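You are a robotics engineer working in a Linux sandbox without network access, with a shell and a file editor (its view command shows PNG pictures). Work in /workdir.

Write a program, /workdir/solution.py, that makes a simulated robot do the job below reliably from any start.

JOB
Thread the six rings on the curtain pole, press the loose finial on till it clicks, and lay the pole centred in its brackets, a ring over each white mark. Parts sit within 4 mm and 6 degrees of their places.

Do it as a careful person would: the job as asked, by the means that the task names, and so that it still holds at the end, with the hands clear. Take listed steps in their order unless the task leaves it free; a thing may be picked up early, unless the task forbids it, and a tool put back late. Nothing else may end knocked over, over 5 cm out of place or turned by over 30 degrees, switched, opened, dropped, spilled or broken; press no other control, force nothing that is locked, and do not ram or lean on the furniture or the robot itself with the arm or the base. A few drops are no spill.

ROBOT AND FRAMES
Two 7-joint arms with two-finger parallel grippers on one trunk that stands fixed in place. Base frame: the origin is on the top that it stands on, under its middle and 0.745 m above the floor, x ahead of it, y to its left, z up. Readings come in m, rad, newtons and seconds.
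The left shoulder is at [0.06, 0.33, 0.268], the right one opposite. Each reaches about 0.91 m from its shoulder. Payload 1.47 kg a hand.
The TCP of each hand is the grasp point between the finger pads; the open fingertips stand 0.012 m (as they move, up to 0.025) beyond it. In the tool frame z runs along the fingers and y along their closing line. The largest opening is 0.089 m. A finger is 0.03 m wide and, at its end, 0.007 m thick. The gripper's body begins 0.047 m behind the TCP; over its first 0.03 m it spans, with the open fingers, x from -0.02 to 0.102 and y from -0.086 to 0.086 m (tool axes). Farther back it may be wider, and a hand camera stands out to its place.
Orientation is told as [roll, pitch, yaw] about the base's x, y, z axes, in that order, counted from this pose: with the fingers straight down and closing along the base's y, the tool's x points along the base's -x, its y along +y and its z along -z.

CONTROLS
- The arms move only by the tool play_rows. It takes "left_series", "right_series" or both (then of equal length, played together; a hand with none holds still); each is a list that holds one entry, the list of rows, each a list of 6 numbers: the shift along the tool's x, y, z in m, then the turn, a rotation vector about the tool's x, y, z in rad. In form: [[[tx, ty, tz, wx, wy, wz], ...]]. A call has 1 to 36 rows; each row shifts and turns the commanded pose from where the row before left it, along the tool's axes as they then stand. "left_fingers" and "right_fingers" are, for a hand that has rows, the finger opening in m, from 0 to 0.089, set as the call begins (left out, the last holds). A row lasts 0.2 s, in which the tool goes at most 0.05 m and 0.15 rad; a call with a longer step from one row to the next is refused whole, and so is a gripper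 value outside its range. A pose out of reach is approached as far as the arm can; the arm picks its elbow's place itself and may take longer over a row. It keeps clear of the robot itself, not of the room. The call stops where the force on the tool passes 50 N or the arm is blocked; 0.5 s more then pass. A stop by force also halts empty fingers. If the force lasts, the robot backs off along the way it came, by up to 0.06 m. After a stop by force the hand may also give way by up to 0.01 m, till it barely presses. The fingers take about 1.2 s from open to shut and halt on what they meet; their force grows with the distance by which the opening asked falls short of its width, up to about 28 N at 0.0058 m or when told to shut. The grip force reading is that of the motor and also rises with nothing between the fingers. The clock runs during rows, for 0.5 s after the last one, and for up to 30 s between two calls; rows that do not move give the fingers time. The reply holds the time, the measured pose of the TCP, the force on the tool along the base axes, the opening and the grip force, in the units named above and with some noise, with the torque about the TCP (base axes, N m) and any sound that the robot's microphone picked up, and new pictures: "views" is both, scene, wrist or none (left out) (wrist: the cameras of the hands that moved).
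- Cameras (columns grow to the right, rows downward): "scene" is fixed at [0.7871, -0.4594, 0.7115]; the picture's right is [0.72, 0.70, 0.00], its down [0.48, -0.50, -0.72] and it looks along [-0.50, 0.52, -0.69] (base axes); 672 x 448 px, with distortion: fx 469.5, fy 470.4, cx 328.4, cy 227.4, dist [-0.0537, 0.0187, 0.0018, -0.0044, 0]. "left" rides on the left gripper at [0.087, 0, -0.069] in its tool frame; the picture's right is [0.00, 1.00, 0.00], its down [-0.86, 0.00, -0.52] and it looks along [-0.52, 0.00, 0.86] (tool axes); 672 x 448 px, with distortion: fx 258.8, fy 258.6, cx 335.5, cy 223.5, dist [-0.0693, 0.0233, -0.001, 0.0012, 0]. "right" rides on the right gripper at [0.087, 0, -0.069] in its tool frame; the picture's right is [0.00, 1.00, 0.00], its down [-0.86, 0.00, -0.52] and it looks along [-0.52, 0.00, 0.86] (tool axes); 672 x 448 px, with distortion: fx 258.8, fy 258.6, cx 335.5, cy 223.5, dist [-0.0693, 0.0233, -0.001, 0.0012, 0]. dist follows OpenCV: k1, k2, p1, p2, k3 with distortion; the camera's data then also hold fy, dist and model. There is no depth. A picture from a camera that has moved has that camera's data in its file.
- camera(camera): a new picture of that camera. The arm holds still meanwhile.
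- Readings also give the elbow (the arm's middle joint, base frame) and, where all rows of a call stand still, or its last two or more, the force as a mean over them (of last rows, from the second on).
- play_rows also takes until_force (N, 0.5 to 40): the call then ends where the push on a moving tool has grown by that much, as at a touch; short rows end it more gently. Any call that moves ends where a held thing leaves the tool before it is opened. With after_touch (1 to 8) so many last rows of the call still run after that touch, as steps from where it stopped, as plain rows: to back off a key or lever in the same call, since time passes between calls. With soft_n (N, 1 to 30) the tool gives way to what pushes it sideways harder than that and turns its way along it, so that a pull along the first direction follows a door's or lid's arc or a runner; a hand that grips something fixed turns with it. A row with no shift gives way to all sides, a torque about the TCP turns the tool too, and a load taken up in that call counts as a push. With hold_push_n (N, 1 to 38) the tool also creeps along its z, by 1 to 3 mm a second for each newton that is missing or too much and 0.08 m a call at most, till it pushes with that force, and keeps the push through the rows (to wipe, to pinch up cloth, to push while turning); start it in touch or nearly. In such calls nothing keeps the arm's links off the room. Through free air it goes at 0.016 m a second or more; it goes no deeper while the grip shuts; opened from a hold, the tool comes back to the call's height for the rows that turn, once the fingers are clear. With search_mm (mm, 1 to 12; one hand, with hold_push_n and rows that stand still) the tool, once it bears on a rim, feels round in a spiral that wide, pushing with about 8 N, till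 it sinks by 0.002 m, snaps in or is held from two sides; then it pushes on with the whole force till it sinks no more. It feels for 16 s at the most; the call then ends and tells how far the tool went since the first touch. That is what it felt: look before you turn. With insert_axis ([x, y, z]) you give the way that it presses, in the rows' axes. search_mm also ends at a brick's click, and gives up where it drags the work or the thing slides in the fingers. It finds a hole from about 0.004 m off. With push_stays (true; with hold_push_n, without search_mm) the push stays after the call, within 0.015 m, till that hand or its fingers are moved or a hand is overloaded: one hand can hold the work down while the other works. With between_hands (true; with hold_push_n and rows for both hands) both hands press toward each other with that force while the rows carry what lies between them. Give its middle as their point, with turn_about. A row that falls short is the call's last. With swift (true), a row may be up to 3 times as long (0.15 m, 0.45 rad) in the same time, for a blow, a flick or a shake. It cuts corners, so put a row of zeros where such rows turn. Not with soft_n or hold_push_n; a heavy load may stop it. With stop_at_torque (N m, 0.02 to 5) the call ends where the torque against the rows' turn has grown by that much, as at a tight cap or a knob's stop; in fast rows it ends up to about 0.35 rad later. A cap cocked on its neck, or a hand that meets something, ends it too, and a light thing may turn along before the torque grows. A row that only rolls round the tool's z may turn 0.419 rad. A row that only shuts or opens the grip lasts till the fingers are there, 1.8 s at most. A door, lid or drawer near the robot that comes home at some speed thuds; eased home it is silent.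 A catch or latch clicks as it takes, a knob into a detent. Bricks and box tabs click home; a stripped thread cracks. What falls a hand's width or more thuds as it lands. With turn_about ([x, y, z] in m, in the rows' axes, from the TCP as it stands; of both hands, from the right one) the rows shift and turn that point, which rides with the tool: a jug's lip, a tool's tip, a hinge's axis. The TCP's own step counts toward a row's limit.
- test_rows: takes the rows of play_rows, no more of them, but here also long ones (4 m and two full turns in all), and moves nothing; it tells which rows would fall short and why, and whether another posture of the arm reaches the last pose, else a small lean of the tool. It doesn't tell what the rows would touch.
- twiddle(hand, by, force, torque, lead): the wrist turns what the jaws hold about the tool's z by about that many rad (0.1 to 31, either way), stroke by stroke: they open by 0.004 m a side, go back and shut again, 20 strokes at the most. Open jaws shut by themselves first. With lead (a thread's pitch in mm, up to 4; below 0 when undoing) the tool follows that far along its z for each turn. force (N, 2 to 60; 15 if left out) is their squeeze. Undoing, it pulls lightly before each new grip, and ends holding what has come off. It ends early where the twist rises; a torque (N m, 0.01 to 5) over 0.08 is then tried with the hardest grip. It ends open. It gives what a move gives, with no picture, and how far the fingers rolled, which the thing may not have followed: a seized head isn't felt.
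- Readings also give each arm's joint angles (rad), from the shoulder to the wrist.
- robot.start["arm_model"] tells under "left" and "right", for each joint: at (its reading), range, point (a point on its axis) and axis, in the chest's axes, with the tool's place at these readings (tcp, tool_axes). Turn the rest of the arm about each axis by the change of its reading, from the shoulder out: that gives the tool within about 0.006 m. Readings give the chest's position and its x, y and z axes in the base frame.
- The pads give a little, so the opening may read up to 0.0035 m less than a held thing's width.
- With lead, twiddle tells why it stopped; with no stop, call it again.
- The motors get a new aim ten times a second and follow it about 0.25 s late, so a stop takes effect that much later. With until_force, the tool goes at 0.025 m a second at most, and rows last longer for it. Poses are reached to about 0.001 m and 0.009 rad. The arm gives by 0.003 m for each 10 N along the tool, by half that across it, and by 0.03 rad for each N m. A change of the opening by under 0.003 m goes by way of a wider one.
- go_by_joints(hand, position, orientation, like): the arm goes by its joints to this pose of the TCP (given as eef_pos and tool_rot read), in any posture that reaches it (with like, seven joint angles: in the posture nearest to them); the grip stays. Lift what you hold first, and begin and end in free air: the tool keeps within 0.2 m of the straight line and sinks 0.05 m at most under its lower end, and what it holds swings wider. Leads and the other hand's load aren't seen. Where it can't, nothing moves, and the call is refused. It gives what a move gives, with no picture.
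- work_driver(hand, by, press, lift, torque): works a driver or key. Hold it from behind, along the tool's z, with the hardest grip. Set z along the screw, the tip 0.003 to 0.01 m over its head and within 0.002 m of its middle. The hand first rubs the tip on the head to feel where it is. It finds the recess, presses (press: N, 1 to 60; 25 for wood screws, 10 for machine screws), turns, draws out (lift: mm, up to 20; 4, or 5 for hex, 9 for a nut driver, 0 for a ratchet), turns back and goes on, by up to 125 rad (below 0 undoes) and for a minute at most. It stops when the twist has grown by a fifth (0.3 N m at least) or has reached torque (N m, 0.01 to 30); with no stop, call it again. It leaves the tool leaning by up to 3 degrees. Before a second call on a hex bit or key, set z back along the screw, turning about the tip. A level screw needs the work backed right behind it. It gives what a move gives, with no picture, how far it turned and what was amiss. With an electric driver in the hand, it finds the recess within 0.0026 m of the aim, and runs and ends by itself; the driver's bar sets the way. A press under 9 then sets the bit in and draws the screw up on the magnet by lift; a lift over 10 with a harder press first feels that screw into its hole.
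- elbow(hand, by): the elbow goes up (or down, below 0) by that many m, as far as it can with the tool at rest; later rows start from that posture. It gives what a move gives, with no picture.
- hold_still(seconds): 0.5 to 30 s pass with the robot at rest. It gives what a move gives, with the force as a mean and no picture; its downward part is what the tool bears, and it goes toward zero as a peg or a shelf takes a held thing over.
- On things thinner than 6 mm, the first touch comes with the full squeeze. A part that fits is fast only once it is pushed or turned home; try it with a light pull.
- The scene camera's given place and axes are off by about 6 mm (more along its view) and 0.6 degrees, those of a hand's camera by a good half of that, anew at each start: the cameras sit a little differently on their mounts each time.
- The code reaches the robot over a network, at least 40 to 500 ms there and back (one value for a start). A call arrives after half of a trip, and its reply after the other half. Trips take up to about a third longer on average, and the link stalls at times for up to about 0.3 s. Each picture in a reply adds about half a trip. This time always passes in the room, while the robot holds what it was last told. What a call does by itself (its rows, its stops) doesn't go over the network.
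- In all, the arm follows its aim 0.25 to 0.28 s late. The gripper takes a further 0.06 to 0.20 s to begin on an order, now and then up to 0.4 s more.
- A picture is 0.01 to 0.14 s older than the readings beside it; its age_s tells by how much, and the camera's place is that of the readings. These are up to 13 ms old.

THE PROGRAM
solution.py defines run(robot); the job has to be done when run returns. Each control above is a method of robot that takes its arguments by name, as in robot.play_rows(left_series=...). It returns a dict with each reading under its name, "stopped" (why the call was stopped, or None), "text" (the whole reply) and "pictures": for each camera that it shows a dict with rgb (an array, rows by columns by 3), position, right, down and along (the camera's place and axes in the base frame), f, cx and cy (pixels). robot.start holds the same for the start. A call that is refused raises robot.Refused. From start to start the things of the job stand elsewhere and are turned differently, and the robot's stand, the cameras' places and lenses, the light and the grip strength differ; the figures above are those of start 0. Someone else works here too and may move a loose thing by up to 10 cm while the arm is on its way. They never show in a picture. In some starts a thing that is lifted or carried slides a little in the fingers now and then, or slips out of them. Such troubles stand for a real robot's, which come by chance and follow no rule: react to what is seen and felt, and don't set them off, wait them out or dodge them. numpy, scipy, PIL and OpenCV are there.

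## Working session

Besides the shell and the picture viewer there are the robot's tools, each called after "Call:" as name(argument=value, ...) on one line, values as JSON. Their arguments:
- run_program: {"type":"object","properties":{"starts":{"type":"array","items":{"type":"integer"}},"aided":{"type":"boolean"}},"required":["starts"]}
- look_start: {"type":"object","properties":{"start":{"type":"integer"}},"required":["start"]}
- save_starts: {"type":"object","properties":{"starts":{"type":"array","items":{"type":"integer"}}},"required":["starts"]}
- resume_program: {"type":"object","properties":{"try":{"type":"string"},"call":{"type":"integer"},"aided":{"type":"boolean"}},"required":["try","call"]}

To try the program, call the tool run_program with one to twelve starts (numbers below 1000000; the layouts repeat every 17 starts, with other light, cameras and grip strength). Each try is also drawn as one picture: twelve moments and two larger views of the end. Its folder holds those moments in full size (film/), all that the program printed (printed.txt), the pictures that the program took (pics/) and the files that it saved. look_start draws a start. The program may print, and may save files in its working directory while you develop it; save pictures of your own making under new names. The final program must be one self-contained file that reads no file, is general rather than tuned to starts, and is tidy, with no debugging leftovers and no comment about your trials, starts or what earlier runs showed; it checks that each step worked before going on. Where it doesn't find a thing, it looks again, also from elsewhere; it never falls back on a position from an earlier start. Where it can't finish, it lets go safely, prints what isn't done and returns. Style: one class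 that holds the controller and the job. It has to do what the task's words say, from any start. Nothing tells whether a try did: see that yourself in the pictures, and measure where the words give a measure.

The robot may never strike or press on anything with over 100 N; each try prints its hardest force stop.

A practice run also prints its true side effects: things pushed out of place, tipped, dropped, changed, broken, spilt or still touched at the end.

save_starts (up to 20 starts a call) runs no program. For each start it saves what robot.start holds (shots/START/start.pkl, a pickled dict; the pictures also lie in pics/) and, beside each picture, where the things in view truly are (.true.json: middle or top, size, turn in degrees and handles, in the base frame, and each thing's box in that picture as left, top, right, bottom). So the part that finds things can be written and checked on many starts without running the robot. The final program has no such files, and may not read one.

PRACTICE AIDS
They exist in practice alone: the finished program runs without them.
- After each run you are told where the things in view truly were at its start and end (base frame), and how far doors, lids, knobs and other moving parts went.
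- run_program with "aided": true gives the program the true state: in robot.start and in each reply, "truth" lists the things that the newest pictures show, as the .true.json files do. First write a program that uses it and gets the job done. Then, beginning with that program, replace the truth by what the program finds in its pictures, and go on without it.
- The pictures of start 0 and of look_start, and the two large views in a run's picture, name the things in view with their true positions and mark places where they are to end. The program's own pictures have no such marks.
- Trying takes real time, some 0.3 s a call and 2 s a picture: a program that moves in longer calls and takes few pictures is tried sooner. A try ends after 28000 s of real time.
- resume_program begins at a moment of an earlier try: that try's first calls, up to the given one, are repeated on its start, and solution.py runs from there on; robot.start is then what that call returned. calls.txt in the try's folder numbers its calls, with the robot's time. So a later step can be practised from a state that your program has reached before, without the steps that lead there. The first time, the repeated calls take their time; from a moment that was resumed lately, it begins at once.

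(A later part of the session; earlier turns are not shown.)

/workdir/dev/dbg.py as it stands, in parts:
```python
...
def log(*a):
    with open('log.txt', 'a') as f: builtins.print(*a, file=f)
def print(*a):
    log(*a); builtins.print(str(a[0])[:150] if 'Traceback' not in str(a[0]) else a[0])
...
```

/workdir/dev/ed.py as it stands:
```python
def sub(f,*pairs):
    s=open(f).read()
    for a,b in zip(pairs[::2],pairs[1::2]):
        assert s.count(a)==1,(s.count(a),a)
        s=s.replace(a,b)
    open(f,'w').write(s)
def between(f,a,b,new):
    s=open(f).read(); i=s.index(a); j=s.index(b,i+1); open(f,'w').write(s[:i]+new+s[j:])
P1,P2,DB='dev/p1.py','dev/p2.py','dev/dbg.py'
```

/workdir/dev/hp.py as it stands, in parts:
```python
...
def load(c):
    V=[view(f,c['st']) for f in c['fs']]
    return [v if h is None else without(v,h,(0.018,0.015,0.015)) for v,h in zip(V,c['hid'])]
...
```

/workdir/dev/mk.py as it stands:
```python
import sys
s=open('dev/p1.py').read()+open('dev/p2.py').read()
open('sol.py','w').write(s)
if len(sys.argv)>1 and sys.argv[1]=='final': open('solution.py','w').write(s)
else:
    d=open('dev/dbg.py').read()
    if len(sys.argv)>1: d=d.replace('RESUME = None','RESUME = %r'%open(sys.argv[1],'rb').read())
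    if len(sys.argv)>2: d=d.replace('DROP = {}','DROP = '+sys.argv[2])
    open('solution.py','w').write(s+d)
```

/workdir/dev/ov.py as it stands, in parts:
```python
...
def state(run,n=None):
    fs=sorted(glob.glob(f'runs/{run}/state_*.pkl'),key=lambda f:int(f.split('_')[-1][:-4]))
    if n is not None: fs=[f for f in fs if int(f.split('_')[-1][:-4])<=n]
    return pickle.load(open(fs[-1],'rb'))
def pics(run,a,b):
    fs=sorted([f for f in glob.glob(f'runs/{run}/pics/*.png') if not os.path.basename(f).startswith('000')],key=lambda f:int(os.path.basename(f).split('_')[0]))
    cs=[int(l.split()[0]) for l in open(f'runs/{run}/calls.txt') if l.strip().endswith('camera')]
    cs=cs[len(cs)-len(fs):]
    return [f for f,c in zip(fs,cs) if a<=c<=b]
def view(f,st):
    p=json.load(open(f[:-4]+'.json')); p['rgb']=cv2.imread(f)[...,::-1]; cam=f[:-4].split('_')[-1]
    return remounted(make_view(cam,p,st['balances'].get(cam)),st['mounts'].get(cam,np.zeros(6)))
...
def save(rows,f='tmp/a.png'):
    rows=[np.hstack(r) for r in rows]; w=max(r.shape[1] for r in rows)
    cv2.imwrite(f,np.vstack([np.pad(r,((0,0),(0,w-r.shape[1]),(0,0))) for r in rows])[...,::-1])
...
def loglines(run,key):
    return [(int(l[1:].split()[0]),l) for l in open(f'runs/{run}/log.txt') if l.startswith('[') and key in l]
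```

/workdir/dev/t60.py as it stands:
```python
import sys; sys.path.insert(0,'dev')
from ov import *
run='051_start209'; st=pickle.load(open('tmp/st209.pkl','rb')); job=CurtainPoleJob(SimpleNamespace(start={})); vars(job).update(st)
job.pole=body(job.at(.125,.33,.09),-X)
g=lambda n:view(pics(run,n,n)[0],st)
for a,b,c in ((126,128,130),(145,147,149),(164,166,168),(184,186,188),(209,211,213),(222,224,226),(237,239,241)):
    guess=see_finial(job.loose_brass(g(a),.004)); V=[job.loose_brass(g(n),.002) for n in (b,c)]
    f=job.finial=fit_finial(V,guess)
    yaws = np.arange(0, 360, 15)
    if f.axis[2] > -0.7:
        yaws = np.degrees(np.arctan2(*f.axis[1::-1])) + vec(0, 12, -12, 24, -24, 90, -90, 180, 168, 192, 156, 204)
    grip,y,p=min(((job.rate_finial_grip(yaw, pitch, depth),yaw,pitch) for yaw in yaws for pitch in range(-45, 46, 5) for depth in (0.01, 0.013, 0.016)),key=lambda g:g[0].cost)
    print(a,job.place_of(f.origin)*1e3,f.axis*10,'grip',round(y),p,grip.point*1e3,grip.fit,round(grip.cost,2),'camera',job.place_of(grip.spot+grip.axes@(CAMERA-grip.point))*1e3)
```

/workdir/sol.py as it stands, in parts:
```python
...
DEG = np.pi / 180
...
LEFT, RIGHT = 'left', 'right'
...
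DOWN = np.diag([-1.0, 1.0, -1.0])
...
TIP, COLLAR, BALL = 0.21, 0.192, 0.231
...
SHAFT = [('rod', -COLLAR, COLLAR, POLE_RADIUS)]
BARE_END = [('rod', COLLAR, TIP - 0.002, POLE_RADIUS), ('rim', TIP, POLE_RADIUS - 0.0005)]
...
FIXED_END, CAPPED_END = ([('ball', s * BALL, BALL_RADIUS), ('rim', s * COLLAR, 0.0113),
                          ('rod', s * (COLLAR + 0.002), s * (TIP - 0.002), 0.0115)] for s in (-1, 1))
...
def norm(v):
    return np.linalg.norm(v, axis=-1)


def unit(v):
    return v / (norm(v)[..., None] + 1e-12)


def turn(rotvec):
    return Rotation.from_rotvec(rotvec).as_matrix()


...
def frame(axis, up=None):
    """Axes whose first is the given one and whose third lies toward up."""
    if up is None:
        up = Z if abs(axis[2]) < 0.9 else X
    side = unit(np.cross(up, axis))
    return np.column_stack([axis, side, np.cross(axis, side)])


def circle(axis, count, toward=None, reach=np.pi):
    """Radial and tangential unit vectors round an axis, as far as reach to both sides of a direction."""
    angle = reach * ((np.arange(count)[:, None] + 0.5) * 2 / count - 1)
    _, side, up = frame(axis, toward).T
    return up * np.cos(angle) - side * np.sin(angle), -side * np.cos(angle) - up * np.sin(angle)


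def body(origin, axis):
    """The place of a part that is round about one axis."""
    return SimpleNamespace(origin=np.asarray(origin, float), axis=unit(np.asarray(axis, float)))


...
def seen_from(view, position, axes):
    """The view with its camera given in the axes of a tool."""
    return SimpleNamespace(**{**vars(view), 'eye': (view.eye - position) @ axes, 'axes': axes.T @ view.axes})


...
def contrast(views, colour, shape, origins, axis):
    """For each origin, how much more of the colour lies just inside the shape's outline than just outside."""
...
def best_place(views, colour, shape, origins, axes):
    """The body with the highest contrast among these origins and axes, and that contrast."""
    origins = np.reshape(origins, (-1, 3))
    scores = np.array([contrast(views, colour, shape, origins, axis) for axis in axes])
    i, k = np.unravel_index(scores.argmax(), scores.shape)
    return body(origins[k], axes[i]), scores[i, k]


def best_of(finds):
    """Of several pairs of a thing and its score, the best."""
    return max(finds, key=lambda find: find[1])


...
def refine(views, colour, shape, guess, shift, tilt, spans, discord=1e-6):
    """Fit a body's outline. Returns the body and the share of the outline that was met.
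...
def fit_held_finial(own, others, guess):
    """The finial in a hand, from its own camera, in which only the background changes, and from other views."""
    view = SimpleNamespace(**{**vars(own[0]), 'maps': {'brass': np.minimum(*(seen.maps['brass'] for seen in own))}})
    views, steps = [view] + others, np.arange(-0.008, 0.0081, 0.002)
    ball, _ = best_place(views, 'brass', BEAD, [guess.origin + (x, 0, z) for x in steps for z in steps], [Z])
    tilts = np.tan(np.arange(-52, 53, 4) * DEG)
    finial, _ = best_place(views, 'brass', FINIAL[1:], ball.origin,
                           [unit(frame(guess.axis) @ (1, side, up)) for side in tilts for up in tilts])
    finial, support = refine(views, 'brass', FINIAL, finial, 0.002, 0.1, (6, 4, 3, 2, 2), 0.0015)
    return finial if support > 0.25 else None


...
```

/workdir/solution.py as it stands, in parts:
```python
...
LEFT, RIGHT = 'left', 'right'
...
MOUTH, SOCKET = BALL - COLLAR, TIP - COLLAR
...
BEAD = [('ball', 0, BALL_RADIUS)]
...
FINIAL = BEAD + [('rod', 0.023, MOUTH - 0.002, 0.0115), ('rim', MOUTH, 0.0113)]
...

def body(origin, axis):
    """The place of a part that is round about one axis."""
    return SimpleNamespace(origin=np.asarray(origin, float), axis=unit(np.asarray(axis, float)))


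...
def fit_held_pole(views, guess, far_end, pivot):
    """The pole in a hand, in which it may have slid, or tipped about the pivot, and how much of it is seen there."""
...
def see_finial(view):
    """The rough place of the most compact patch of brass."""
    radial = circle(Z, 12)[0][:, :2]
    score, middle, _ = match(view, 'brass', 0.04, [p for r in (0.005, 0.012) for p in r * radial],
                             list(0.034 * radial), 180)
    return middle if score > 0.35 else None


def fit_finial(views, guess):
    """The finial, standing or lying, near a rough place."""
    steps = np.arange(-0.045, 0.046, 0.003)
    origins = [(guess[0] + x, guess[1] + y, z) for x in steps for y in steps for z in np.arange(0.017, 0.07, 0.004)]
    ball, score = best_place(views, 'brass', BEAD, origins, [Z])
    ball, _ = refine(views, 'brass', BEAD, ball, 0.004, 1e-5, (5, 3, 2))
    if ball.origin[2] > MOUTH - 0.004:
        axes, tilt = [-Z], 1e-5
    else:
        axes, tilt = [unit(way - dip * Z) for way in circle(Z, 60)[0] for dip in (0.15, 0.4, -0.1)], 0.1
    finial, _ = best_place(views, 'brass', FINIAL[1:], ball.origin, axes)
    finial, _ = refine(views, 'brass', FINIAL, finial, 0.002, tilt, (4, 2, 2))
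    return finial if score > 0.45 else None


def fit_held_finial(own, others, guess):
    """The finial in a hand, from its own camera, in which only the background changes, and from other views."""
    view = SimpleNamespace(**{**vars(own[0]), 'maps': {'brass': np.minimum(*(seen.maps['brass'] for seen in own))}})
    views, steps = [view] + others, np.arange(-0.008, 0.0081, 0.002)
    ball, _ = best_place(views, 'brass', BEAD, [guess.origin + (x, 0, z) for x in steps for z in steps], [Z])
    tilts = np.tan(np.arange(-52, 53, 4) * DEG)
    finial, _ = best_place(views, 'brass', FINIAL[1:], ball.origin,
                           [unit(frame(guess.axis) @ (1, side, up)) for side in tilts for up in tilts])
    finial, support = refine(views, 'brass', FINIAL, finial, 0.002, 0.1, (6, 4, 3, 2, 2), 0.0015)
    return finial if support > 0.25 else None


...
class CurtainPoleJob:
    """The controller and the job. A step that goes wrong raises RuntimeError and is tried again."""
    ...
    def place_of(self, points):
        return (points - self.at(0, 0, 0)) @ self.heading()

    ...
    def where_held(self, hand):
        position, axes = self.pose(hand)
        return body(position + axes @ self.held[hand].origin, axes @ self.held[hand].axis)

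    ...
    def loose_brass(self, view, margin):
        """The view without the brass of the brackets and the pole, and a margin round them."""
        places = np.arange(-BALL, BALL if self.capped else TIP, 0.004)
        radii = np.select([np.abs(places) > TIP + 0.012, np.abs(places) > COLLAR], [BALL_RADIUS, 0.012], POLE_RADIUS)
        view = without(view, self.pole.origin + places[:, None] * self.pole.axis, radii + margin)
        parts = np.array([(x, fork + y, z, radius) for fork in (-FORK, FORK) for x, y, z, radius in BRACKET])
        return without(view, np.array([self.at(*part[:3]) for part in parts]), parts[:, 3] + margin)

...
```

```bash
cd /workdir && cat > dev/t62.py <<'EOF'
import sys; sys.path.insert(0,'dev')
from hp import *
def cands(views, guess, far_end, pivot):
    shape = SHAFT + FIXED_END + far_end
    tips = (turn(pivot.axis * angle * DEG) for angle in np.arange(-24, 24.1, 1.5))
    tipped, _ = best_of(best_place(views, 'brass', shape, pivot.origin + tip @ (guess.origin - pivot.origin),
                                   [tip @ guess.axis]) for tip in tips)
    out=[]
    for start in (guess,tipped):
        out.append(refine(views, 'brass', shape, start, 0.005, 0.05, (10, 6, 3, 2, 2)))
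        line, _ = refine(views, 'brass', SHAFT, start, (1e-5, 0.005, 0.005), 0.05, (10, 6, 3))
        out.append(refine(views, 'brass', shape, line, 0.004, 0.04, (5,3,2,2)))
        slides = np.arange(-0.03, 0.0301, 0.001)
        origins = line.origin + slides[:, None] * line.axis
        scores = contrast(views, 'brass', FIXED_END + far_end, origins, line.axis) - 3 * np.abs(slides)
        out.append(refine(views, 'brass', shape, body(origins[scores.argmax()], line.axis), 0.004, 0.04, (5,3,2,2)))
    return out
def one(i):
    c=D[i]; V=load(c); end=CAPPED_END if c['capped'] else BARE_END; ref=c['ref']; pv=c['pivot']; rng=np.random.default_rng(i); out=[]
    for mode,(tip,yaw,slide) in enumerate(((0,0,0),(5,1,3),(12,3,6),(3,1,20))):
        T=turn(pv.axis*rng.choice([-1,1])*rng.uniform(.5,1)*tip*DEG+Z*rng.uniform(-1,1)*yaw*DEG); s=rng.choice([-1,1])*rng.uniform(.5,1)*slide*1e-3
        g=body(pv.origin+T@(ref.origin-pv.origin+s*ref.axis),T@ref.axis); row=[]
        for p,sup in cands(V,g,end,pv):
            e=p.origin+TIP*p.axis-ref.origin-TIP*ref.axis; row.append((e@ref.axis*1e3,norm(np.cross(e,ref.axis))*1e3,sup,(p.origin-g.origin)@g.axis*1e3,contrast(V,'brass',FIXED_END+end,p.origin,p.axis)[0],contrast(V,'brass',end,p.origin,p.axis)[0]))
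        out.append(row)
    return out
D=pickle.load(open('tmp/hp.pkl','rb'))
if __name__=='__main__':
    with Pool(2) as p: R=np.array(p.map(one,range(len(D))))
    np.save('tmp/r62.npy',R)
EOF
time OMP_NUM_THREADS=1 python3 dev/t62.py
cat > dev/t63.py <<'EOF'
import numpy as np,pickle,sys; sys.path.insert(0,'dev')
from hp import *
D=pickle.load(open('tmp/hp.pkl','rb')); R=np.load('tmp/r62.npy')
def ev(name,doubt,w=0,wc=0):
    sc=R[...,2]-np.array(doubt)-w*abs(R[...,3])+wc*R[...,4]; j=sc.argmax(-1); S=np.take_along_axis(R,j[...,None,None],2)[:,:,0]
    print(name,end=': ')
    for kind in ('thread','face','lay'):
        m=np.array([c['kind']==kind for c in D]); print(kind,[(int((abs(S[m,k,0])>2.5).sum()),int((S[m,k,1]>1).sum())) for k in range(4)],end=' ')
    print()
ev('old',[0,9,9,.01,9,9]); ev('frozen',[9,0,9,9,.01,9])
for d in (0,.01,.02,.04): ev('frozen+slide %.2f'%d,[9,0,d,9,.01,.01+d])
for w in (.0005,.001,.002): ev('w %.4f'%w,[9,0,0,9,.01,.01],w); ev('  all',[0,0,0,.01,.01,.01],w); ev('  old+slide',[0,9,0,9,9,.01],w);ev('  old+old+slide',[0,9,9,.01,9,.01],w)
EOF
python3 dev/t63.py
```

```text
old: thread [(0, 0), (0, 0), (1, 0), (47, 2)] face [(0, 0), (1, 1), (1, 0), (8, 5)] lay [(0, 0), (0, 0), (3, 4), (50, 7)] 
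frozen: thread [(0, 0), (0, 0), (0, 0), (70, 1)] face [(0, 0), (0, 0), (0, 0), (16, 7)] lay [(0, 0), (0, 0), (1, 0), (60, 8)] 
frozen+slide 0.00: thread [(7, 0), (9, 0), (8, 0), (17, 0)] face [(0, 0), (0, 0), (0, 0), (2, 2)] lay [(0, 0), (0, 0), (0, 0), (0, 0)] 
frozen+slide 0.01: thread [(4, 0), (3, 0), (4, 0), (20, 0)] face [(0, 0), (0, 0), (0, 0), (2, 2)] lay [(0, 0), (0, 0), (0, 0), (0, 0)] 
frozen+slide 0.02: thread [(3, 0), (3, 0), (3, 0), (24, 0)] face [(0, 0), (0, 0), (0, 0), (2, 2)] lay [(0, 0), (0, 0), (0, 0), (1, 0)] 
frozen+slide 0.04: thread [(2, 0), (1, 0), (1, 0), (28, 0)] face [(0, 0), (0, 0), (0, 0), (7, 4)] lay [(0, 0), (0, 0), (0, 0), (1, 0)] 
w 0.0005: thread [(3, 0), (3, 0), (3, 0), (19, 0)] face [(0, 0), (0, 0), (0, 0), (2, 2)] lay [(0, 0), (0, 0), (0, 0), (0, 0)] 
  all: thread [(3, 0), (3, 0), (3, 0), (18, 0)] face [(0, 0), (0, 0), (0, 0), (1, 1)] lay [(0, 0), (0, 0), (0, 0), (0, 0)] 
  old+slide: thread [(3, 0), (6, 0), (4, 0), (17, 0)] face [(0, 0), (0, 0), (0, 0), (1, 1)] lay [(0, 0), (0, 0), (0, 0), (0, 0)] 
  old+old+slide: thread [(3, 0), (3, 0), (4, 0), (17, 0)] face [(0, 0), (1, 1), (0, 0), (2, 2)] lay [(0, 0), (0, 0), (0, 0), (1, 0)] 
w 0.0010: thread [(2, 0), (2, 0), (3, 0), (20, 0)] face [(0, 0), (0, 0), (0, 0), (2, 2)] lay [(0, 0), (0, 0), (0, 0), (1, 0)] 
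  all: thread [(2, 0), (2, 0), (3, 0), (20, 0)] face [(0, 0), (0, 0), (0, 0), (1, 1)] lay [(0, 0), (0, 0), (0, 0), (1, 0)] 
  old+slide: thread [(2, 0), (6, 0), (4, 0), (18, 0)] face [(0, 0), (0, 0), (0, 0), (1, 1)] lay [(0, 0), (0, 0), (0, 0), (1, 0)] 
  old+old+slide: thread [(2, 0), (1, 0), (3, 0), (16, 0)] face [(0, 0), (1, 1), (0, 0), (2, 2)] lay [(0, 0), (0, 0), (0, 0), (1, 0)] 
w 0.0020: thread [(0, 0), (0, 0), (0, 0), (24, 0)] face [(0, 0), (0, 0), (0, 0), (3, 3)] lay [(0, 0), (0, 0), (0, 0), (1, 0)] 
  all: thread [(0, 0), (0, 0), (0, 0), (24, 0)] face [(0, 0), (0, 0), (0, 0), (3, 2)] lay [(0, 0), (0, 0), (0, 0), (1, 0)] 
  old+slide: thread [(0, 0), (5, 0), (3, 0), (16, 0)] face [(0, 0), (0, 0), (0, 0), (2, 2)] lay [(0, 0), (0, 0), (0, 0), (1, 0)] 
  old+old+slide: thread [(0, 0), (0, 0), (1, 0), (16, 0)] face [(0, 0), (0, 0), (0, 0), (2, 1)] lay [(0, 0), (0, 0), (0, 0), (1, 0)] 
real	3m37.897s
user	6m56.643s
sys	0m0.597s
```

```bash
cd /workdir && python3 - <<'EOF'
import sys; sys.path.insert(0,'dev')
from ed import *
between(P1,'def fit_held_pole','def tube_of','''def fit_held_pole(views, guess, far_end, pivot):
    """The pole in a hand, in which it may have slid, or tipped about the pivot, and how much of it is seen there."""
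    ends, slides = FIXED_END + far_end, np.arange(-0.03, 0.0301, 0.001)
    tips = (turn(pivot.axis * angle * DEG) for angle in np.arange(-24, 24.1, 1.5))
    tipped, _ = best_of(best_place(views, 'brass', SHAFT + ends, pivot.origin + tip @ (guess.origin - pivot.origin),
                                   [tip @ guess.axis]) for tip in tips)
    finds = []
    for start, doubt in ((guess, 0), (tipped, 0.01)):
        line, _ = refine(views, 'brass', SHAFT, start, (1e-5, 0.005, 0.005), 0.05, (10, 6, 3))
        origins = line.origin + slides[:, None] * line.axis
        slid = origins[np.argmax(contrast(views, 'brass', ends, origins, line.axis) - 3 * np.abs(slides))]
        for origin in (line.origin, slid):
            pole, support = refine(views, 'brass', SHAFT + ends, body(origin, line.axis), 0.004, 0.04, (5, 3, 2, 2))
            finds.append((pole, support - doubt - 2 * abs((pole.origin - guess.origin) @ guess.axis)))
    return best_of(finds)


''')
EOF
python3 dev/mk.py && cp tmp/solution_051.py solution.py && python3 dev/t59.py; grep -h " finial \[" runs/0[45]*/log.txt | wc -l; grep -h " finial \[" runs/0[45]*/log.txt | awk '{print $NF, $(NF-1)}' | sort | uniq -c | sort -rn | head -20; ls runs | tail -30
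```

```text
(279, 281, 283) tcp [476.3 138.1 163.2] [('-68.2', 0.28), ('-68.2', 0.3), ('-68.2', 0.31), ('-68.3', 0.29)] [ -2.3 -57.2  -3.2] mid [464.   71.1 146.1]
(286, 288, 290) tcp [474.5 137.9 163. ] [('-67.1', 0.22), ('-67.0', 0.24), ('-67.1', 0.24), ('-67.0', 0.22)] [  0.2 -57.3   0. ] mid [464.8  70.8 149.2]
(339, 341, 343) tcp [475.3 137.8 162.9] [('-70.6', 0.29), ('-70.5', 0.32), ('-70.6', 0.33), ('-70.6', 0.31)] [ -3.  -57.1  -4.2] mid [460.2  69.3 141.9]
(346, 348, 350) tcp [475.7 122.7 165.3] [('-69.7', 0.22), ('-69.7', 0.25), ('-69.7', 0.26), ('-69.7', 0.24)] [  0.4 -57.3   0.3] mid [464.2  52.8 149.4]
(437, 439, 441) tcp [475.  115.4 164.9] [('-70.7', 0.22), ('-70.7', 0.23), ('-70.7', 0.25), ('-70.8', 0.23)] [ -0.4 -57.3  -0.6] mid [462.8  44.9 148.4]
(605, 607, 609) tcp [476.1 114.1 164.7] [('-51.9', 0.34), ('-60.4', 0.33), ('-74.6', 0.35), ('-74.4', 0.33)] [ -5.5 -56.5  -7.8] mid [454.5  44.7 135.1]
(612, 614, 616) tcp [477.3 117.2 168.8] [('-75.1', 0.2), ('-75.1', 0.22), ('-75.2', 0.24), ('-75.5', 0.23)] [  0.6 -57.3   0.3] mid [464.   41.8 149.8]
40
     30 0.0/0 tilt
      2 82.0/82 tilt
      1 91.4/82 tilt
      1 89.3/83 tilt
      1 84.6/82 tilt
      1 83.9/82 tilt
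      1 83.4/83 tilt
      1 83.0/82 tilt
      1 79.7/82 tilt
      1 101.8/145 tilt
048_start115
048_start116
048_start117
048_start118
048_start119
048_start121
048_start122
048_start124
048_start128
049_start119
050_start111
050_start116
050_start118
050_start119
050_start121
050_start124
050_start51
050_start71
051_start200
051_start201
051_start202
051_start203
051_start204
051_start205
051_start206
051_start207
051_start208
051_start209
051_start210
051_start211
```

```bash
cd /workdir && python3 - <<'EOF'
import sys; sys.path.insert(0,'dev')
from ed import *
sub(P1,'''def body(origin, axis):''','''def sphere(count):
    """Unit vectors spread evenly over all directions."""
    z, angle = 1 - (2 * np.arange(count) + 1) / count, np.pi * (3 - np.sqrt(5)) * np.arange(count)
    return np.column_stack([np.sqrt(1 - z * z) * np.cos(angle), np.sqrt(1 - z * z) * np.sin(angle), z])


def body(origin, axis):''')
between(P1,'def fit_finial','def fit_held_finial','''def fit_finial(views, guess):
    """The finial near a rough place: standing on its mouth, or resting on its ball and pointing anywhere."""
    steps = np.arange(-0.045, 0.046, 0.003)
    origins = [(guess[0] + x, guess[1] + y, z) for x in steps for y in steps for z in np.arange(0.017, 0.07, 0.004)]
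    ball, score = best_place(views, 'brass', BEAD, origins, [Z])
    ball, _ = refine(views, 'brass', BEAD, ball, 0.004, 1e-5, (5, 3, 2))
    axes = [axis for axis in sphere(800) if ball.origin[2] + MOUTH * axis[2] > 0.003]
    finial, _ = best_place(views, 'brass', FINIAL[1:], ball.origin, axes)
    standing = finial.axis[2] < -0.95
    finial, _ = refine(views, 'brass', FINIAL, body(finial.origin, -Z if standing else finial.axis), 0.002,
                       1e-5 if standing else 0.1, (4, 2, 2))
    return finial if score > 0.45 else None


''')
EOF
python3 dev/mk.py && cp tmp/solution_051.py solution.py && cat > dev/ff.py <<'EOF'
# dataset of finial finds
import sys,re; sys.path.insert(0,'dev')
from ov import *
from multiprocessing import Pool
def cases(pat):
    for r in sorted(glob.glob('runs/'+pat)):
        run=r[5:]
        if not os.path.exists(r+'/log.txt') or not glob.glob(r+'/pics/*.png') or not glob.glob(r+'/state*'): continue
        for n,l in loglines(run,'] finial ['): yield run,n,l
def load(run,n):
    st=state(run,n-1); job=CurtainPoleJob(SimpleNamespace(start={})); vars(job).update(st)
    A={int(l.split()[0]):np.array(l.split()[2:],float).reshape(2,-1) for l in open(f'runs/{run}/arms.txt')}
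    if job.held[LEFT]:
        job.readings.update(left_eef_pos=A[n][0,:3],left_tool_rot=A[n][0,3:6]); job.pole=job.where_held(LEFT)
    fs=pics(run,0,n)[-3:]; V=[view(f,st) for f in fs]
    return job,see_finial(job.loose_brass(V[0],.004)),[job.loose_brass(v,.002) for v in V[1:]]
def one(a):
    run,n,l=a
    try: job,g,V=load(run,n)
    except Exception as e: return f'{run} {n} {e!r}'
    f=fit_finial(V,g); o=best_place(V,'brass',FINIAL[1:],f.origin,sphere(800))
    far=[a for a in sphere(800) if a@o[0].axis<.8]; o2=best_place(V,'brass',FINIAL[1:],f.origin,far)
    return f'{run} {n} {job.place_of(f.origin)*1e3} tilt {np.degrees(np.arccos(-f.axis[2])):.1f} old/true {l.split()[-1]} | raw {np.degrees(np.arccos(-o[0].axis[2])):.0f} {o[1]:.2f} next {np.degrees(np.arccos(-o2[0].axis[2])):.0f} {o2[1]:.2f}'
if __name__=='__main__':
    with Pool(2) as p: print('\n'.join(p.map(one,[c for pat in sys.argv[1:] for c in cases(pat)])))
EOF
OMP_NUM_THREADS=1 python3 dev/ff.py '04*' '050*'; python3 dev/t60.py
```

```text
047_start103 124 [  51.9 -150.3   26.3] tilt 84.0 old/true 83.9/82 | raw 84 0.59 next 51 0.50
047_start103 152 [  99.6 -302.2   26.3] tilt 83.1 old/true 83.4/83 | raw 77 0.59 next 124 0.44
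047_start103 205 [  47.4 -107.4   24.9] tilt 143.7 old/true 101.8/145 | raw 148 0.48 next 107 0.36
047_start107 109 [ 139.1 -303.3   48.6] tilt 0.0 old/true 0.0/0 | raw 3 0.48 next 45 0.28
047_start111 115 [ 106.3 -288.    49.2] tilt 0.0 old/true 0.0/0 | raw 3 0.49 next 135 0.33
047_start120 111 [ 67.1 -93.2  49.2] tilt 0.0 old/true 0.0/0 | raw 3 0.52 next 45 0.29
047_start124 116 [ 139.4 -303.4   48.7] tilt 0.0 old/true 0.0/0 | raw 3 0.51 next 38 0.30
047_start128 114 [ 105.9 -288.6   48.9] tilt 0.0 old/true 0.0/0 | raw 3 0.48 next 38 0.31
047_start128 133 [ 102.1 -269.3   48.4] tilt 0.0 old/true 0.0/0 | raw 3 0.49 next 38 0.28
047_start51 113 [-85.8 -59.3  47.9] tilt 0.0 old/true 0.0/0 | raw 3 0.60 next 135 0.37
047_start71 104 [ -60.5 -291.    48.6] tilt 0.0 old/true 0.0/0 | raw 3 0.52 next 49 0.29
048_start112 108 [  56.2 -432.9   17.3] tilt 82.5 old/true 82.0/82 | raw 86 0.54 next 129 0.46
048_start113 112 [  70.5 -188.4   48.5] tilt 0.0 old/true 0.0/0 | raw 3 0.47 next 45 0.28
048_start114 109 [   7.2 -348.8   48.5] tilt 0.0 old/true 0.0/0 | raw 3 0.51 next 38 0.28
048_start115 112 [ -71.6 -152.6   48.3] tilt 0.0 old/true 0.0/0 | raw 3 0.56 next 45 0.33
048_start116 113 [ 113.9 -367.8   48.3] tilt 0.0 old/true 0.0/0 | raw 3 0.51 next 38 0.27
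048_start117 110 [  18.2 -462.    39.4] tilt 123.0 old/true 0.0/0 | raw 3 0.70 next 123 0.29
048_start118 110 [  86.1 -341.5   48.8] tilt 0.0 old/true 0.0/0 | raw 3 0.54 next 45 0.29
048_start119 113 [-86.  -58.9  48.4] tilt 0.0 old/true 0.0/0 | raw 3 0.62 next 136 0.37
048_start121 111 [ -45.  -357.6   48.4] tilt 0.0 old/true 0.0/0 | raw 3 0.49 next 38 0.26
048_start122 109 [ -61.6 -290.8   49. ] tilt 0.0 old/true 0.0/0 | raw 3 0.52 next 49 0.31
048_start124 111 [ 139.3 -303.4   48.6] tilt 0.0 old/true 0.0/0 | raw 3 0.51 next 38 0.29
048_start128 113 [ 106.1 -288.3   48.7] tilt 0.0 old/true 0.0/0 | raw 3 0.47 next 38 0.30
050_start111 115 [ 106.  -288.    49.2] tilt 0.0 old/true 0.0/0 | raw 3 0.51 next 38 0.30
050_start111 153 [147.5 -87.1  26.5] tilt 82.5 old/true 82.0/82 | raw 84 0.51 next 35 0.36
050_start111 172 [133.3 -97.3  26.5] tilt 79.7 old/true 79.7/82 | raw 84 0.46 next 40 0.35
050_start111 196 [ 101.1 -300.1   26.1] tilt 82.5 old/true 89.3/83 | raw 88 0.49 next 38 0.35
050_start116 113 [ 114.6 -367.6   48.5] tilt 0.0 old/true 0.0/0 | raw 3 0.52 next 38 0.29
050_start116 134 [ 111.3 -237.1   25.7] tilt 83.0 old/true 83.0/82 | raw 82 0.59 next 26 0.31
050_start118 109 [  85.7 -342.    48.9] tilt 0.0 old/true 0.0/0 | raw 3 0.52 next 135 0.27
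050_start118 128 [  75.8 -287.1   48.8] tilt 0.0 old/true 0.0/0 | raw 3 0.51 next 45 0.29
050_start118 161 [ 74.9 -81.3  49.1] tilt 0.0 old/true 0.0/0 | raw 3 0.50 next 135 0.34
050_start118 191 [ 70.4 -83.5  48.8] tilt 0.0 old/true 0.0/0 | raw 3 0.49 next 145 0.29
050_start119 113 [-85.9 -58.8  48.3] tilt 0.0 old/true 0.0/0 | raw 3 0.60 next 137 0.40
050_start119 132 [-87.7 -57.6  25.3] tilt 94.0 old/true 91.4/82 | raw 100 0.55 next 57 0.50
050_start121 110 [ -44.5 -357.8   48.6] tilt 0.0 old/true 0.0/0 | raw 3 0.51 next 145 0.30
050_start124 111 [ 139.8 -303.5   48.9] tilt 0.0 old/true 0.0/0 | raw 3 0.50 next 45 0.30
050_start124 148 [ 75.8 -50.8  26.2] tilt 102.8 old/true 84.6/82 | raw 102 0.41 next 38 0.33
050_start51 114 [-85.4 -59.3  47.9] tilt 0.0 old/true 0.0/0 | raw 3 0.60 next 135 0.36
050_start71 109 [ -60.6 -291.2   48.4] tilt 0.0 old/true 0.0/0 | raw 3 0.51 next 49 0.30
126 [  46.7 -191.7   24.6] [4.4 3.7 8.2] grip 28 30 [ 0.  0. 16.] False 14.49 camera [  17.7 -207.1  141.7]
145 [  46.8 -180.9   25.7] [5.2 2.6 8.1] grip 182 0 [ 0.  0. 10.] False 8.82 camera [ 133.7 -178.1  104.7]
164 [  45.4 -168.2   25.6] [5.3 2.3 8.1] grip 179 0 [ 0.  0. 10.] False 10.31 camera [ 132.4 -169.4  104.6]
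184 [  45.6 -157.    25.3] [5.6 1.6 8.1] grip 172 -35 [ 0.  0. 16.] False 13.48 camera [ 164.4 -173.7   45.1]
209 [  26.9 -157.1   25.2] [5.5 1.9 8.1] grip 175 -15 [ 0.  0. 16.] False 27.68 camera [ 132.5 -166.8   84.8]
222 [  26.8 -157.5   25. ] [5.5 1.8 8.2] grip 174 -15 [ 0.  0. 16.] False 28.66 camera [ 132.3 -168.2   84.6]
237 [  28.  -159.2   26.5] [5.7 1.  8.1] grip 178 -15 [ 0.  0. 16.] False 21.42 camera [ 134.  -163.1   86.1]
```

```bash
cd /workdir && python3 - <<'EOF'
import sys; sys.path.insert(0,'dev')
from ed import *
between(P1,"    axes = [axis for axis in sphere(800)","def fit_held_finial",'''    usual = [-Z] + [unit(way - 0.15 * Z) for way in circle(Z, 60)[0]]
    (finial, fit), (other, other_fit) = (best_place(views, 'brass', FINIAL[1:], ball.origin, axes)
                                         for axes in (usual, sphere(800)))
    if other_fit > fit + 0.06:
        finial = other
    finial, _ = refine(views, 'brass', FINIAL, finial, 0.002, 1e-5 if finial.axis[2] < -0.99 else 0.1, (4, 2, 2))
    return finial if score > 0.45 else None


''')
sub(P1,'''    tilts = np.tan(np.arange(-52, 53, 4) * DEG)
    finial, _ = best_place(views, 'brass', FINIAL[1:], ball.origin,
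                           [unit(frame(guess.axis) @ (1, side, up)) for side in tilts for up in tilts])
    finial, support = refine(views, 'brass', FINIAL, finial, 0.002, 0.1, (6, 4, 3, 2, 2), 0.0015)
''','''    axis = max(sphere(2000), key=lambda axis: contrast(views, 'brass', FINIAL[1:], ball.origin, axis)[0]
               + 0.05 * axis @ guess.axis)
    finial, support = refine(views, 'brass', FINIAL, body(ball.origin, axis), 0.002, 0.1, (6, 4, 3, 2, 2), 0.0015)
''')
EOF
cp sol.py tmp/sol_prev.py; python3 dev/mk.py && cp tmp/solution_051.py solution.py && OMP_NUM_THREADS=1 python3 dev/ff.py '04*' '050*' | grep -v "tilt 0.0 old/true 0.0/0"; python3 dev/t60.py
cat > dev/hf.py <<'EOF'
# held-finial fits, old against new
import sys,re,time; sys.path.insert(0,'dev'); sys.path.insert(0,'tmp')
from ov import *
import solution_051 as old
from multiprocessing import Pool
def one(a):
    run,n,prev=a; st=state(run,n-1)
    A={int(l.split()[0]):np.array(l.split()[2:],float).reshape(2,-1) for l in open(f'runs/{run}/arms.txt')}
    cams=[int(l.split()[0]) for l in open(f'runs/{run}/calls.txt') if l.strip().endswith('camera')]; F=dict(zip(cams,pics(run,0,9999)))
    def g(k):
        v=A[k][1]; return seen_from(view(F[k],st),v[:3],Rotation.from_euler('xyz',v[3:6]).as_matrix()@DOWN)
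    cs=[c for c in cams if c<=(prev or n)][-4:]; own=[g(cs[0]),g(cs[2])]; others=[g(cs[1]),g(cs[3])]; guess=st['held'][RIGHT]
    if prev:
        guess=old.fit_held_finial(own,others,guess); own=[g(k) for k in [c for c in cams if c<=n][-2:]]
    o=old.fit_held_finial(own,others,guess); t=time.time(); f=fit_held_finial(own,others,guess); t=time.time()-t
    b=fit_held_finial(own,others,body(guess.origin,-guess.axis))
    d=lambda p:'None' if p is None or o is None else '%.1f mm %.1f deg'%(norm(p.origin+MOUTH*p.axis-o.origin-MOUTH*o.axis)*1e3,norm(p.axis-o.axis)*57.3)
    return f'{run} {n} {"second" if prev else "first"} {o.axis*57.3} new {d(f)} | reversed guess {d(b)} | {t:.1f}s'
def cases(pat):
    for r in sorted(glob.glob('runs/'+pat)):
        run=r[5:]
        if not os.path.exists(r+'/log.txt') or not glob.glob(r+'/pics/*.png') or not glob.glob(r+'/state*'): continue
        L=[n for n,l in loglines(run,' held finial')]; SN=sorted(int(f.split('_')[-1][:-4]) for f in glob.glob(f'runs/{run}/state_*.pkl'))
        for i,n in enumerate(L): yield run,n,(L[i-1] if i and not any(L[i-1]<=s<n for s in SN) else None)
if __name__=='__main__':
    with Pool(2) as p: print('\n'.join(p.map(one,[c for pat in sys.argv[1:] for c in cases(pat)])))
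EOF
OMP_NUM_THREADS=1 python3 dev/hf.py '047*' '048*' '050*'
```

```text
047_start103 124 [  52.  -150.2   26.4] tilt 83.9 old/true 83.9/82 | raw 84 0.59 next 51 0.50
047_start103 152 [  99.6 -302.2   26.3] tilt 83.4 old/true 83.4/83 | raw 77 0.59 next 124 0.44
047_start103 205 [  47.4 -107.4   24.9] tilt 143.7 old/true 101.8/145 | raw 148 0.48 next 107 0.36
048_start112 108 [  56.2 -432.8   17.4] tilt 82.0 old/true 82.0/82 | raw 86 0.54 next 129 0.46
050_start111 153 [147.7 -87.1  26.7] tilt 82.0 old/true 82.0/82 | raw 84 0.50 next 35 0.36
050_start111 172 [133.3 -97.3  26.5] tilt 79.7 old/true 79.7/82 | raw 84 0.46 next 40 0.35
050_start111 196 [ 101.1 -300.1   26.1] tilt 82.5 old/true 89.3/83 | raw 88 0.49 next 38 0.35
050_start116 134 [ 111.3 -237.1   25.7] tilt 83.0 old/true 83.0/82 | raw 82 0.59 next 26 0.31
050_start119 132 [-87.7 -57.6  25.3] tilt 94.0 old/true 91.4/82 | raw 100 0.55 next 57 0.50
050_start124 148 [ 75.9 -50.9  26.2] tilt 82.0 old/true 84.6/82 | raw 102 0.42 next 38 0.33
126 [  46.7 -191.7   24.6] [4.4 3.7 8.2] grip 28 30 [ 0.  0. 16.] False 14.49 camera [  17.7 -207.1  141.7]
145 [  46.8 -180.9   25.7] [5.2 2.6 8.1] grip 182 0 [ 0.  0. 10.] False 8.82 camera [ 133.7 -178.1  104.7]
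164 [  45.4 -168.2   25.6] [5.3 2.3 8.1] grip 179 0 [ 0.  0. 10.] False 10.31 camera [ 132.4 -169.4  104.6]
184 [  45.6 -157.    25.3] [5.6 1.6 8.1] grip 172 -35 [ 0.  0. 16.] False 13.48 camera [ 164.4 -173.7   45.1]
209 [  26.9 -157.1   25.2] [5.5 1.9 8.1] grip 175 -15 [ 0.  0. 16.] False 27.68 camera [ 132.5 -166.8   84.8]
222 [  26.8 -157.5   25. ] [5.5 1.8 8.2] grip 174 -15 [ 0.  0. 16.] False 28.66 camera [ 132.3 -168.2   84.6]
237 [  28.  -159.2   26.5] [5.7 1.  8.1] grip 178 -15 [ 0.  0. 16.] False 21.42 camera [ 134.  -163.1   86.1]
047_start103 173 first [56.9 -1.1  6.7] new None | reversed guess None | 1.6s
047_start103 229 first [ 52.8 -13.4 -17.7] new 0.0 mm 0.1 deg | reversed guess 0.0 mm 0.1 deg | 1.6s
047_start103 252 second [ 51.7 -16.2 -18.8] new 0.1 mm 0.0 deg | reversed guess 0.1 mm 0.0 deg | 1.6s
047_start107 134 first [ 2.3  0.4 57.3] new 0.0 mm 0.2 deg | reversed guess 0.0 mm 0.2 deg | 1.6s
047_start107 151 second [ 0.3  1.9 57.3] new 0.1 mm 0.1 deg | reversed guess 0.1 mm 0.1 deg | 1.7s
047_start111 139 first [ 0.1  1.9 57.3] new 0.4 mm 0.3 deg | reversed guess 0.4 mm 0.3 deg | 1.7s
047_start111 154 second [-0.7  3.  57.2] new 0.1 mm 0.1 deg | reversed guess 0.1 mm 0.1 deg | 1.7s
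047_start120 134 first [ 1.9  1.5 57.2] new 0.1 mm 0.2 deg | reversed guess 0.1 mm 0.2 deg | 1.7s
047_start120 150 second [ 1.   0.9 57.3] new 0.1 mm 0.1 deg | reversed guess 0.1 mm 0.1 deg | 1.6s
047_start124 141 first [ 2.7 -0.4 57.2] new 0.0 mm 0.2 deg | reversed guess 0.0 mm 0.2 deg | 1.6s
047_start124 158 second [ 0.6  0.8 57.3] new 0.0 mm 0.1 deg | reversed guess 0.0 mm 0.1 deg | 1.7s
047_start128 159 first [ 2.1  0.2 57.3] new 0.2 mm 0.2 deg | reversed guess 0.2 mm 0.2 deg | 1.7s
047_start128 176 second [ 1.6  1.  57.3] new 0.2 mm 0.1 deg | reversed guess 0.2 mm 0.1 deg | 1.7s
047_start51 137 first [12.4 -1.  55.9] new 0.3 mm 0.3 deg | reversed guess 0.3 mm 0.3 deg | 1.7s
047_start51 153 second [10.6 -0.3 56.3] new 0.1 mm 0.3 deg | reversed guess 0.1 mm 0.3 deg | 1.7s
047_start71 127 first [12.2  1.2 56. ] new 0.2 mm 0.3 deg | reversed guess 0.2 mm 0.3 deg | 1.6s
047_start71 144 second [11.8  0.4 56.1] new 0.1 mm 0.1 deg | reversed guess 0.1 mm 0.1 deg | 1.6s
048_start112 131 first [56.8  0.8  7.6] new 0.0 mm 0.1 deg | reversed guess 0.0 mm 0.1 deg | 1.6s
048_start112 147 second [57.  -0.3  6.1] new 0.1 mm 0.2 deg | reversed guess 0.1 mm 0.2 deg | 1.6s
048_start113 136 first [ 3.5 -1.4 57.2] new 0.5 mm 1.4 deg | reversed guess 0.5 mm 1.4 deg | 1.6s
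048_start113 154 second [ 0.6 -0.7 57.3] new 0.2 mm 0.1 deg | reversed guess 0.2 mm 0.1 deg | 1.6s
048_start114 131 first [ 2.4  4.  57.1] new 0.0 mm 0.0 deg | reversed guess 0.0 mm 0.0 deg | 1.6s
048_start114 148 second [ 1.4  3.1 57.2] new 0.1 mm 0.1 deg | reversed guess 0.1 mm 0.1 deg | 1.6s
048_start115 136 first [ 6.8  0.9 56.9] new 0.5 mm 0.6 deg | reversed guess 0.5 mm 0.6 deg | 1.6s
048_start115 158 second [ 3.9  4.  57. ] new 1.0 mm 1.6 deg | reversed guess 1.0 mm 1.6 deg | 1.6s
048_start116 137 first [ 1.2  2.1 57.2] new 0.1 mm 0.2 deg | reversed guess 0.1 mm 0.2 deg | 1.6s
048_start116 153 second [-0.2  0.8 57.3] new 0.0 mm 0.1 deg | reversed guess 0.0 mm 0.1 deg | 1.6s
048_start117 135 first [ 0.7  1.7 57.3] new 0.2 mm 0.4 deg | reversed guess 0.2 mm 0.4 deg | 1.6s
048_start117 154 second [ 0.3  0.7 57.3] new 0.3 mm 0.1 deg | reversed guess 0.3 mm 0.1 deg | 1.6s
048_start118 131 first [ 2.6 -0.9 57.2] new 0.1 mm 0.2 deg | reversed guess 0.1 mm 0.2 deg | 1.6s
048_start118 154 second [ 0.8 -0.2 57.3] new 0.0 mm 0.1 deg | reversed guess 0.0 mm 0.1 deg | 1.6s
048_start119 134 first [12.7 -0.8 55.9] new 0.1 mm 0.1 deg | reversed guess 0.1 mm 0.1 deg | 1.6s
048_start119 151 second [11.4  0.8 56.1] new 0.0 mm 0.0 deg | reversed guess 0.0 mm 0.0 deg | 1.6s
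048_start121 137 first [ 1.3 -0.8 57.3] new 0.0 mm 0.0 deg | reversed guess 0.0 mm 0.0 deg | 1.6s
048_start121 155 second [ 0.1  0.6 57.3] new 0.0 mm 0.1 deg | reversed guess 0.0 mm 0.1 deg | 1.6s
048_start122 132 first [12.8 -1.9 55.8] new 0.2 mm 1.5 deg | reversed guess 0.2 mm 1.5 deg | 1.6s
048_start122 150 second [10.1 -0.8 56.4] new 0.1 mm 0.1 deg | reversed guess 0.1 mm 0.1 deg | 1.6s
048_start124 135 first [ 2.   0.2 57.3] new 0.1 mm 0.7 deg | reversed guess 0.1 mm 0.7 deg | 1.6s
048_start124 159 second [ 0.4  1.1 57.3] new 0.1 mm 0.1 deg | reversed guess 0.1 mm 0.1 deg | 1.6s
048_start128 138 first [ 2.7 -0.8 57.2] new 0.2 mm 0.2 deg | reversed guess 0.2 mm 0.2 deg | 1.6s
048_start128 157 second [ 1.5 -0.5 57.3] new 0.1 mm 0.4 deg | reversed guess 0.1 mm 0.4 deg | 1.6s
050_start111 139 first [ 0.3  1.2 57.3] new 0.0 mm 0.0 deg | reversed guess 0.0 mm 0.0 deg | 1.6s
050_start111 217 first [56.8  3.1  7.1] new 0.1 mm 0.1 deg | reversed guess 0.1 mm 0.1 deg | 1.6s
050_start111 240 second [57.   1.1  5.3] new 0.2 mm 0.2 deg | reversed guess 0.2 mm 0.2 deg | 1.6s
050_start116 161 first [56.5  0.3  9.7] new 0.1 mm 0.1 deg | reversed guess 0.1 mm 0.1 deg | 1.6s
050_start116 179 second [56.5  0.1  9.5] new 0.1 mm 0.1 deg | reversed guess 0.1 mm 0.1 deg | 1.6s
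050_start118 211 first [ 3.5  0.6 57.2] new 0.4 mm 0.6 deg | reversed guess 0.4 mm 0.6 deg | 1.6s
050_start118 233 second [ 1.2  1.2 57.3] new 0.1 mm 0.1 deg | reversed guess 0.1 mm 0.1 deg | 1.6s
050_start119 157 first [48.   4.4 31. ] new 0.0 mm 0.1 deg | reversed guess 0.0 mm 0.1 deg | 1.6s
050_start119 173 second [48.   4.6 31. ] new 0.1 mm 0.1 deg | reversed guess 0.1 mm 0.1 deg | 1.6s
050_start121 136 first [ 3.3 -1.3 57.2] new 1.6 mm 1.8 deg | reversed guess 1.6 mm 1.8 deg | 1.6s
050_start121 154 second [ 0.3 -0.1 57.3] new 0.1 mm 0.1 deg | reversed guess 0.1 mm 0.1 deg | 1.6s
050_start124 169 first [56.9  0.9  6.9] new 0.1 mm 0.1 deg | reversed guess 0.1 mm 0.1 deg | 1.6s
050_start124 186 second [57.  -0.1  5.9] new 0.5 mm 0.4 deg | reversed guess 0.5 mm 0.4 deg | 1.6s
050_start51 139 first [12.1  0.2 56. ] new 0.2 mm 1.5 deg | reversed guess 0.2 mm 1.5 deg | 1.6s
050_start51 155 second [11.3 -0.7 56.2] new 0.1 mm 0.2 deg | reversed guess 0.1 mm 0.2 deg | 1.6s
050_start71 133 first [12.5  1.6 55.9] new 0.2 mm 0.2 deg | reversed guess 0.2 mm 0.2 deg | 1.6s
050_start71 150 second [11.2  1.5 56.2] new 0.0 mm 0.2 deg | reversed guess 0.0 mm 0.2 deg | 1.6s
```

```bash
cd /workdir && sed -n '/^\[15[0-9]/,/^\[23[0-9]/p' runs/047_start103/log.txt | cut -c1-220; cat > dev/t64.py <<'EOF'
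import sys; sys.path.insert(0,'dev')
from ov import *
fs=pics('047_start103',0,173)[-4:]; print(fs)
ims=[cv2.imread(f)[...,::-1] for f in fs]; save([ims[:2],ims[2:]])
EOF
python3 dev/t64.py
```

```text
[152 198s] finial [ 100.2 -302.    26.3] err [0.1 0.2 1. ] tilt 83.4/83
[159 209s]     shut right 32.3
[160 210s] finial grip [   0.     0.  -125.6] [ 0.  0. 10.] 0.034 True 1.10
[173 228s]  held finial at [3.3 0.4 8.1] [56.9 -1.1  6.7] moved [ 2.4  0.4 -1.5] [ 0.  -1.2 -0.1] err [ 2.3 -2.   1.8] tilt 75.0/74
Setback: the right hand lost what it held.
[205 277s] finial [  47.5 -107.3   25. ] err [-4.6  3.4 -6.8] tilt 101.8/145
[215 294s]     shut right 32.2
[216 295s] finial grip [ 0.  40.  -7.7] [ 0.  0. 16.] 0.034 True 6.13
[229 315s]  held finial at [ 5.2 -1.  16.3] [ 52.8 -13.4 -17.7] moved [ 3.7 -1.  -1.8] [  2.3 -13.4 -44.6] err [ 0.6 -0.3  0.8] tilt 103.0/102
[245 338s]  held pole tip moved [-12.2  -0.2 -15.6] err [0.8 0.2 0.7] tilt 92.9/93 yaw -92.4/172.0
[252 344s]  held pole tip moved [ 0.6 -0.7 -0.4] err [ 0.7 -1.   0.5] tilt 90.3/90 yaw -89.8/-180.0
[252 344s]  held finial at [ 9.7 -0.3 16.4] [ 51.7 -16.2 -18.8] moved [4.5 0.7 0.1] [-1.2 -2.8 -1.1] err [-1.6  1.4 -1.3] tilt 156.9/157
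   >> [259] heard: snap
[260 361s]    touch right [-0.3 -1.8 -0.4] [0.2, -0.7, 0.6] [0.01, 0.08, 0.28]
[263 365s]    touch right [-0.2  9.   0.2] [-1.3, 0.2, -0.2] [0.08, 0.03, 0.22]
[263 365s]   home True 3 [-1.3, 0.2, -0.2]
[281 389s]   batten [ 0.9  0.  -0.1] 0.96
[281 389s]  held pole tip moved [ 1.9 -0.6 -3.4] err [1.  0.4 0.4] tilt 90.5/91 yaw 89.9/-1.0
[284 392s]  held pole tip moved [-0.4 -0.1 -0.6] err [1.2 0.8 1.1] tilt 90.1/90 yaw 89.8/0.0
[293 408s] lay [-0.4 33.  75.6] rings [-35.4   6.6  48.6  90.6 132.6 174.6] [-34.6   6.6  49.5  92.2 133.9 177. ]
[302 416s]   batten [-1.1  0.2  0.1] 0.78
[302 416s] inspect [395.4 -89.6   1.8] shift 33.5 err [ 0.4 -0.1  0.2] tilt 89.9/90 yaw 90.1/0.0
    y [ -0.9  40.9  83.2 126.1 168.2 211.6] skew [0.7 1.5 2.1 1.8 0.5 1.9] roll [152. 152. 152. 151. 153. 149.] sc [76, 68, 75, 80, 66, 79]
    T [ -1.4  40.6  82.6 125.6 167.6 210.6] yaw [-90.0, -91.0, -92.0, -91.0, -90.0, -90.0] tilt [152, 152, 152, 152, 152, 152]
[309 426s]     shut right 7.1
[325 444s]   batten [-0.1 -0.  -0. ] 0.80
[325 444s] inspect [395.2 -89.6   1.8] shift 33.3 err [ 0.2 -0.3 -0. ] tilt 89.9/90 yaw 90.1/0.0
    y [-136.5   40.9   83.   125.8  168.4  211.8] skew [0.9 1.8 2.2 0.8 0.6 1.6] roll [151. 152. 151. 151. 153. 149.] sc [74, 68, 74, 79, 63, 78]
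    T [-136.4   40.6   82.6  125.6  167.6  210.6] yaw [-90.0, -91.0, -92.0, -91.0, -90.0, -90.0] tilt [152, 152, 152, 152, 152, 152]
[339 464s] round ('left', np.float64(-0.02899999999999993), 0)
[340 466s]     shut left 15.6
[345 474s]    off right [ 2.4 -3.8  0.3] [0.508, 0.382, -0.663, 1.513, 0.176, 1.7, -0.175]
[351 477s]   batten [ 0.9 -0.3 -0. ] 0.96
[351 477s]  held pole tip moved [-0.2 -0.6 -0.6] err [-0.1 -0.7  0.2] tilt 90.1/90 yaw 90.2/0.0
[354 479s]  held pole tip moved [-0.9  0.  -0.7] err [ 0.3 -0.  -0.7] tilt 90.2/90 yaw 90.2/0.0
[363 494s] lay [ 0.6  0.4 75.2] rings [-169.9    7.5   49.6   92.5  135.   178.4] [-169.8    8.5   50.9   94.4  135.7  179. ]
[372 502s]   batten [-1.   0.4  0. ] 0.78
[372 502s] inspect [395.1 -89.5   2. ] shift 0.5 err [ 0.4 -0.   0.2] tilt 90.0/90 yaw 90.1/0.0
    y [-169.5    8.3   49.5   92.   135.1  178.3] skew [0.3 2.2 2.8 2.1 0.1 1.9] roll [149. 148. 149. 149. 150. 147.] sc [67, 71, 67, 75, 72, 69]
    T [-169.5    7.5   49.5   92.5  134.5  177.5] yaw [-90.0, -91.0, -92.0, -91.0, -90.0, -90.0] tilt [150, 150, 150, 150, 150, 150]
[380 514s] round ('right', np.float64(-0.02899999999999993), 0)
[384 520s]     shut right 15.7
[392 533s]     shut right 15.6
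[400 547s]     shut right 15.5
[408 561s]     shut right 15.7
[425 583s]   batten [ 0.  -0.4 -0.1] 0.79
[425 583s] inspect [395.1 -89.9   1.1] shift 0.5 err [0.3 0.6 0. ] tilt 90.0/90 yaw 90.1/-180.0
    y [-169.5    8.    49.8   92.2  135.2  178.3] skew [1.1 0.2 0.7 1.6 0.6 1. ] roll [ -1.  -1.  -1.  -1.  -1. -13.] sc [67, 78, 69, 75, 76, 72]
    T [-169.1    7.9   48.9   91.9  134.9  176.9] yaw [-90.0, -90.0, -90.0, -90.0, -90.0, -90.0] tilt [3, 0, 1, 0, 0, 21]
[432 595s]     shut right 6.9
[446 613s]     shut right 7.4
[460 633s]     shut right 7.1
[474 652s]     shut right 7.3
[488 670s]     shut right 7.4
[502 689s]     shut right 7.3
[519 707s]   batten [-0.   0.2  0. ] 0.79
[519 707s] inspect [395.1 -89.7   1.1] shift 0.6 err [ 0.3  0.9 -0. ] tilt 90.0/90 yaw 90.1/-180.0
    y [-174.5  -89.   -30.5   29.9   89.9  175. ] skew [0.9 1.4 0.3 2.1 0.6 1.1] roll [-2. -2. -4. -2.  1. -2.] sc [69, 78, 77, 78, 79, 69]
    T [-175.3  -89.3  -31.3   29.7   88.7  173.7] yaw [-90.0, -89.0, -90.0, -89.0, -90.0, -89.0] tilt [2, 0, 2, 3, 0, 0]
Done: the pole lies centred in its brackets, with a ring over each mark.
['runs/047_start103/pics/197_right.png', 'runs/047_start103/pics/198_left.png', 'runs/047_start103/pics/203_right.png', 'runs/047_start103/pics/204_left.png']
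```

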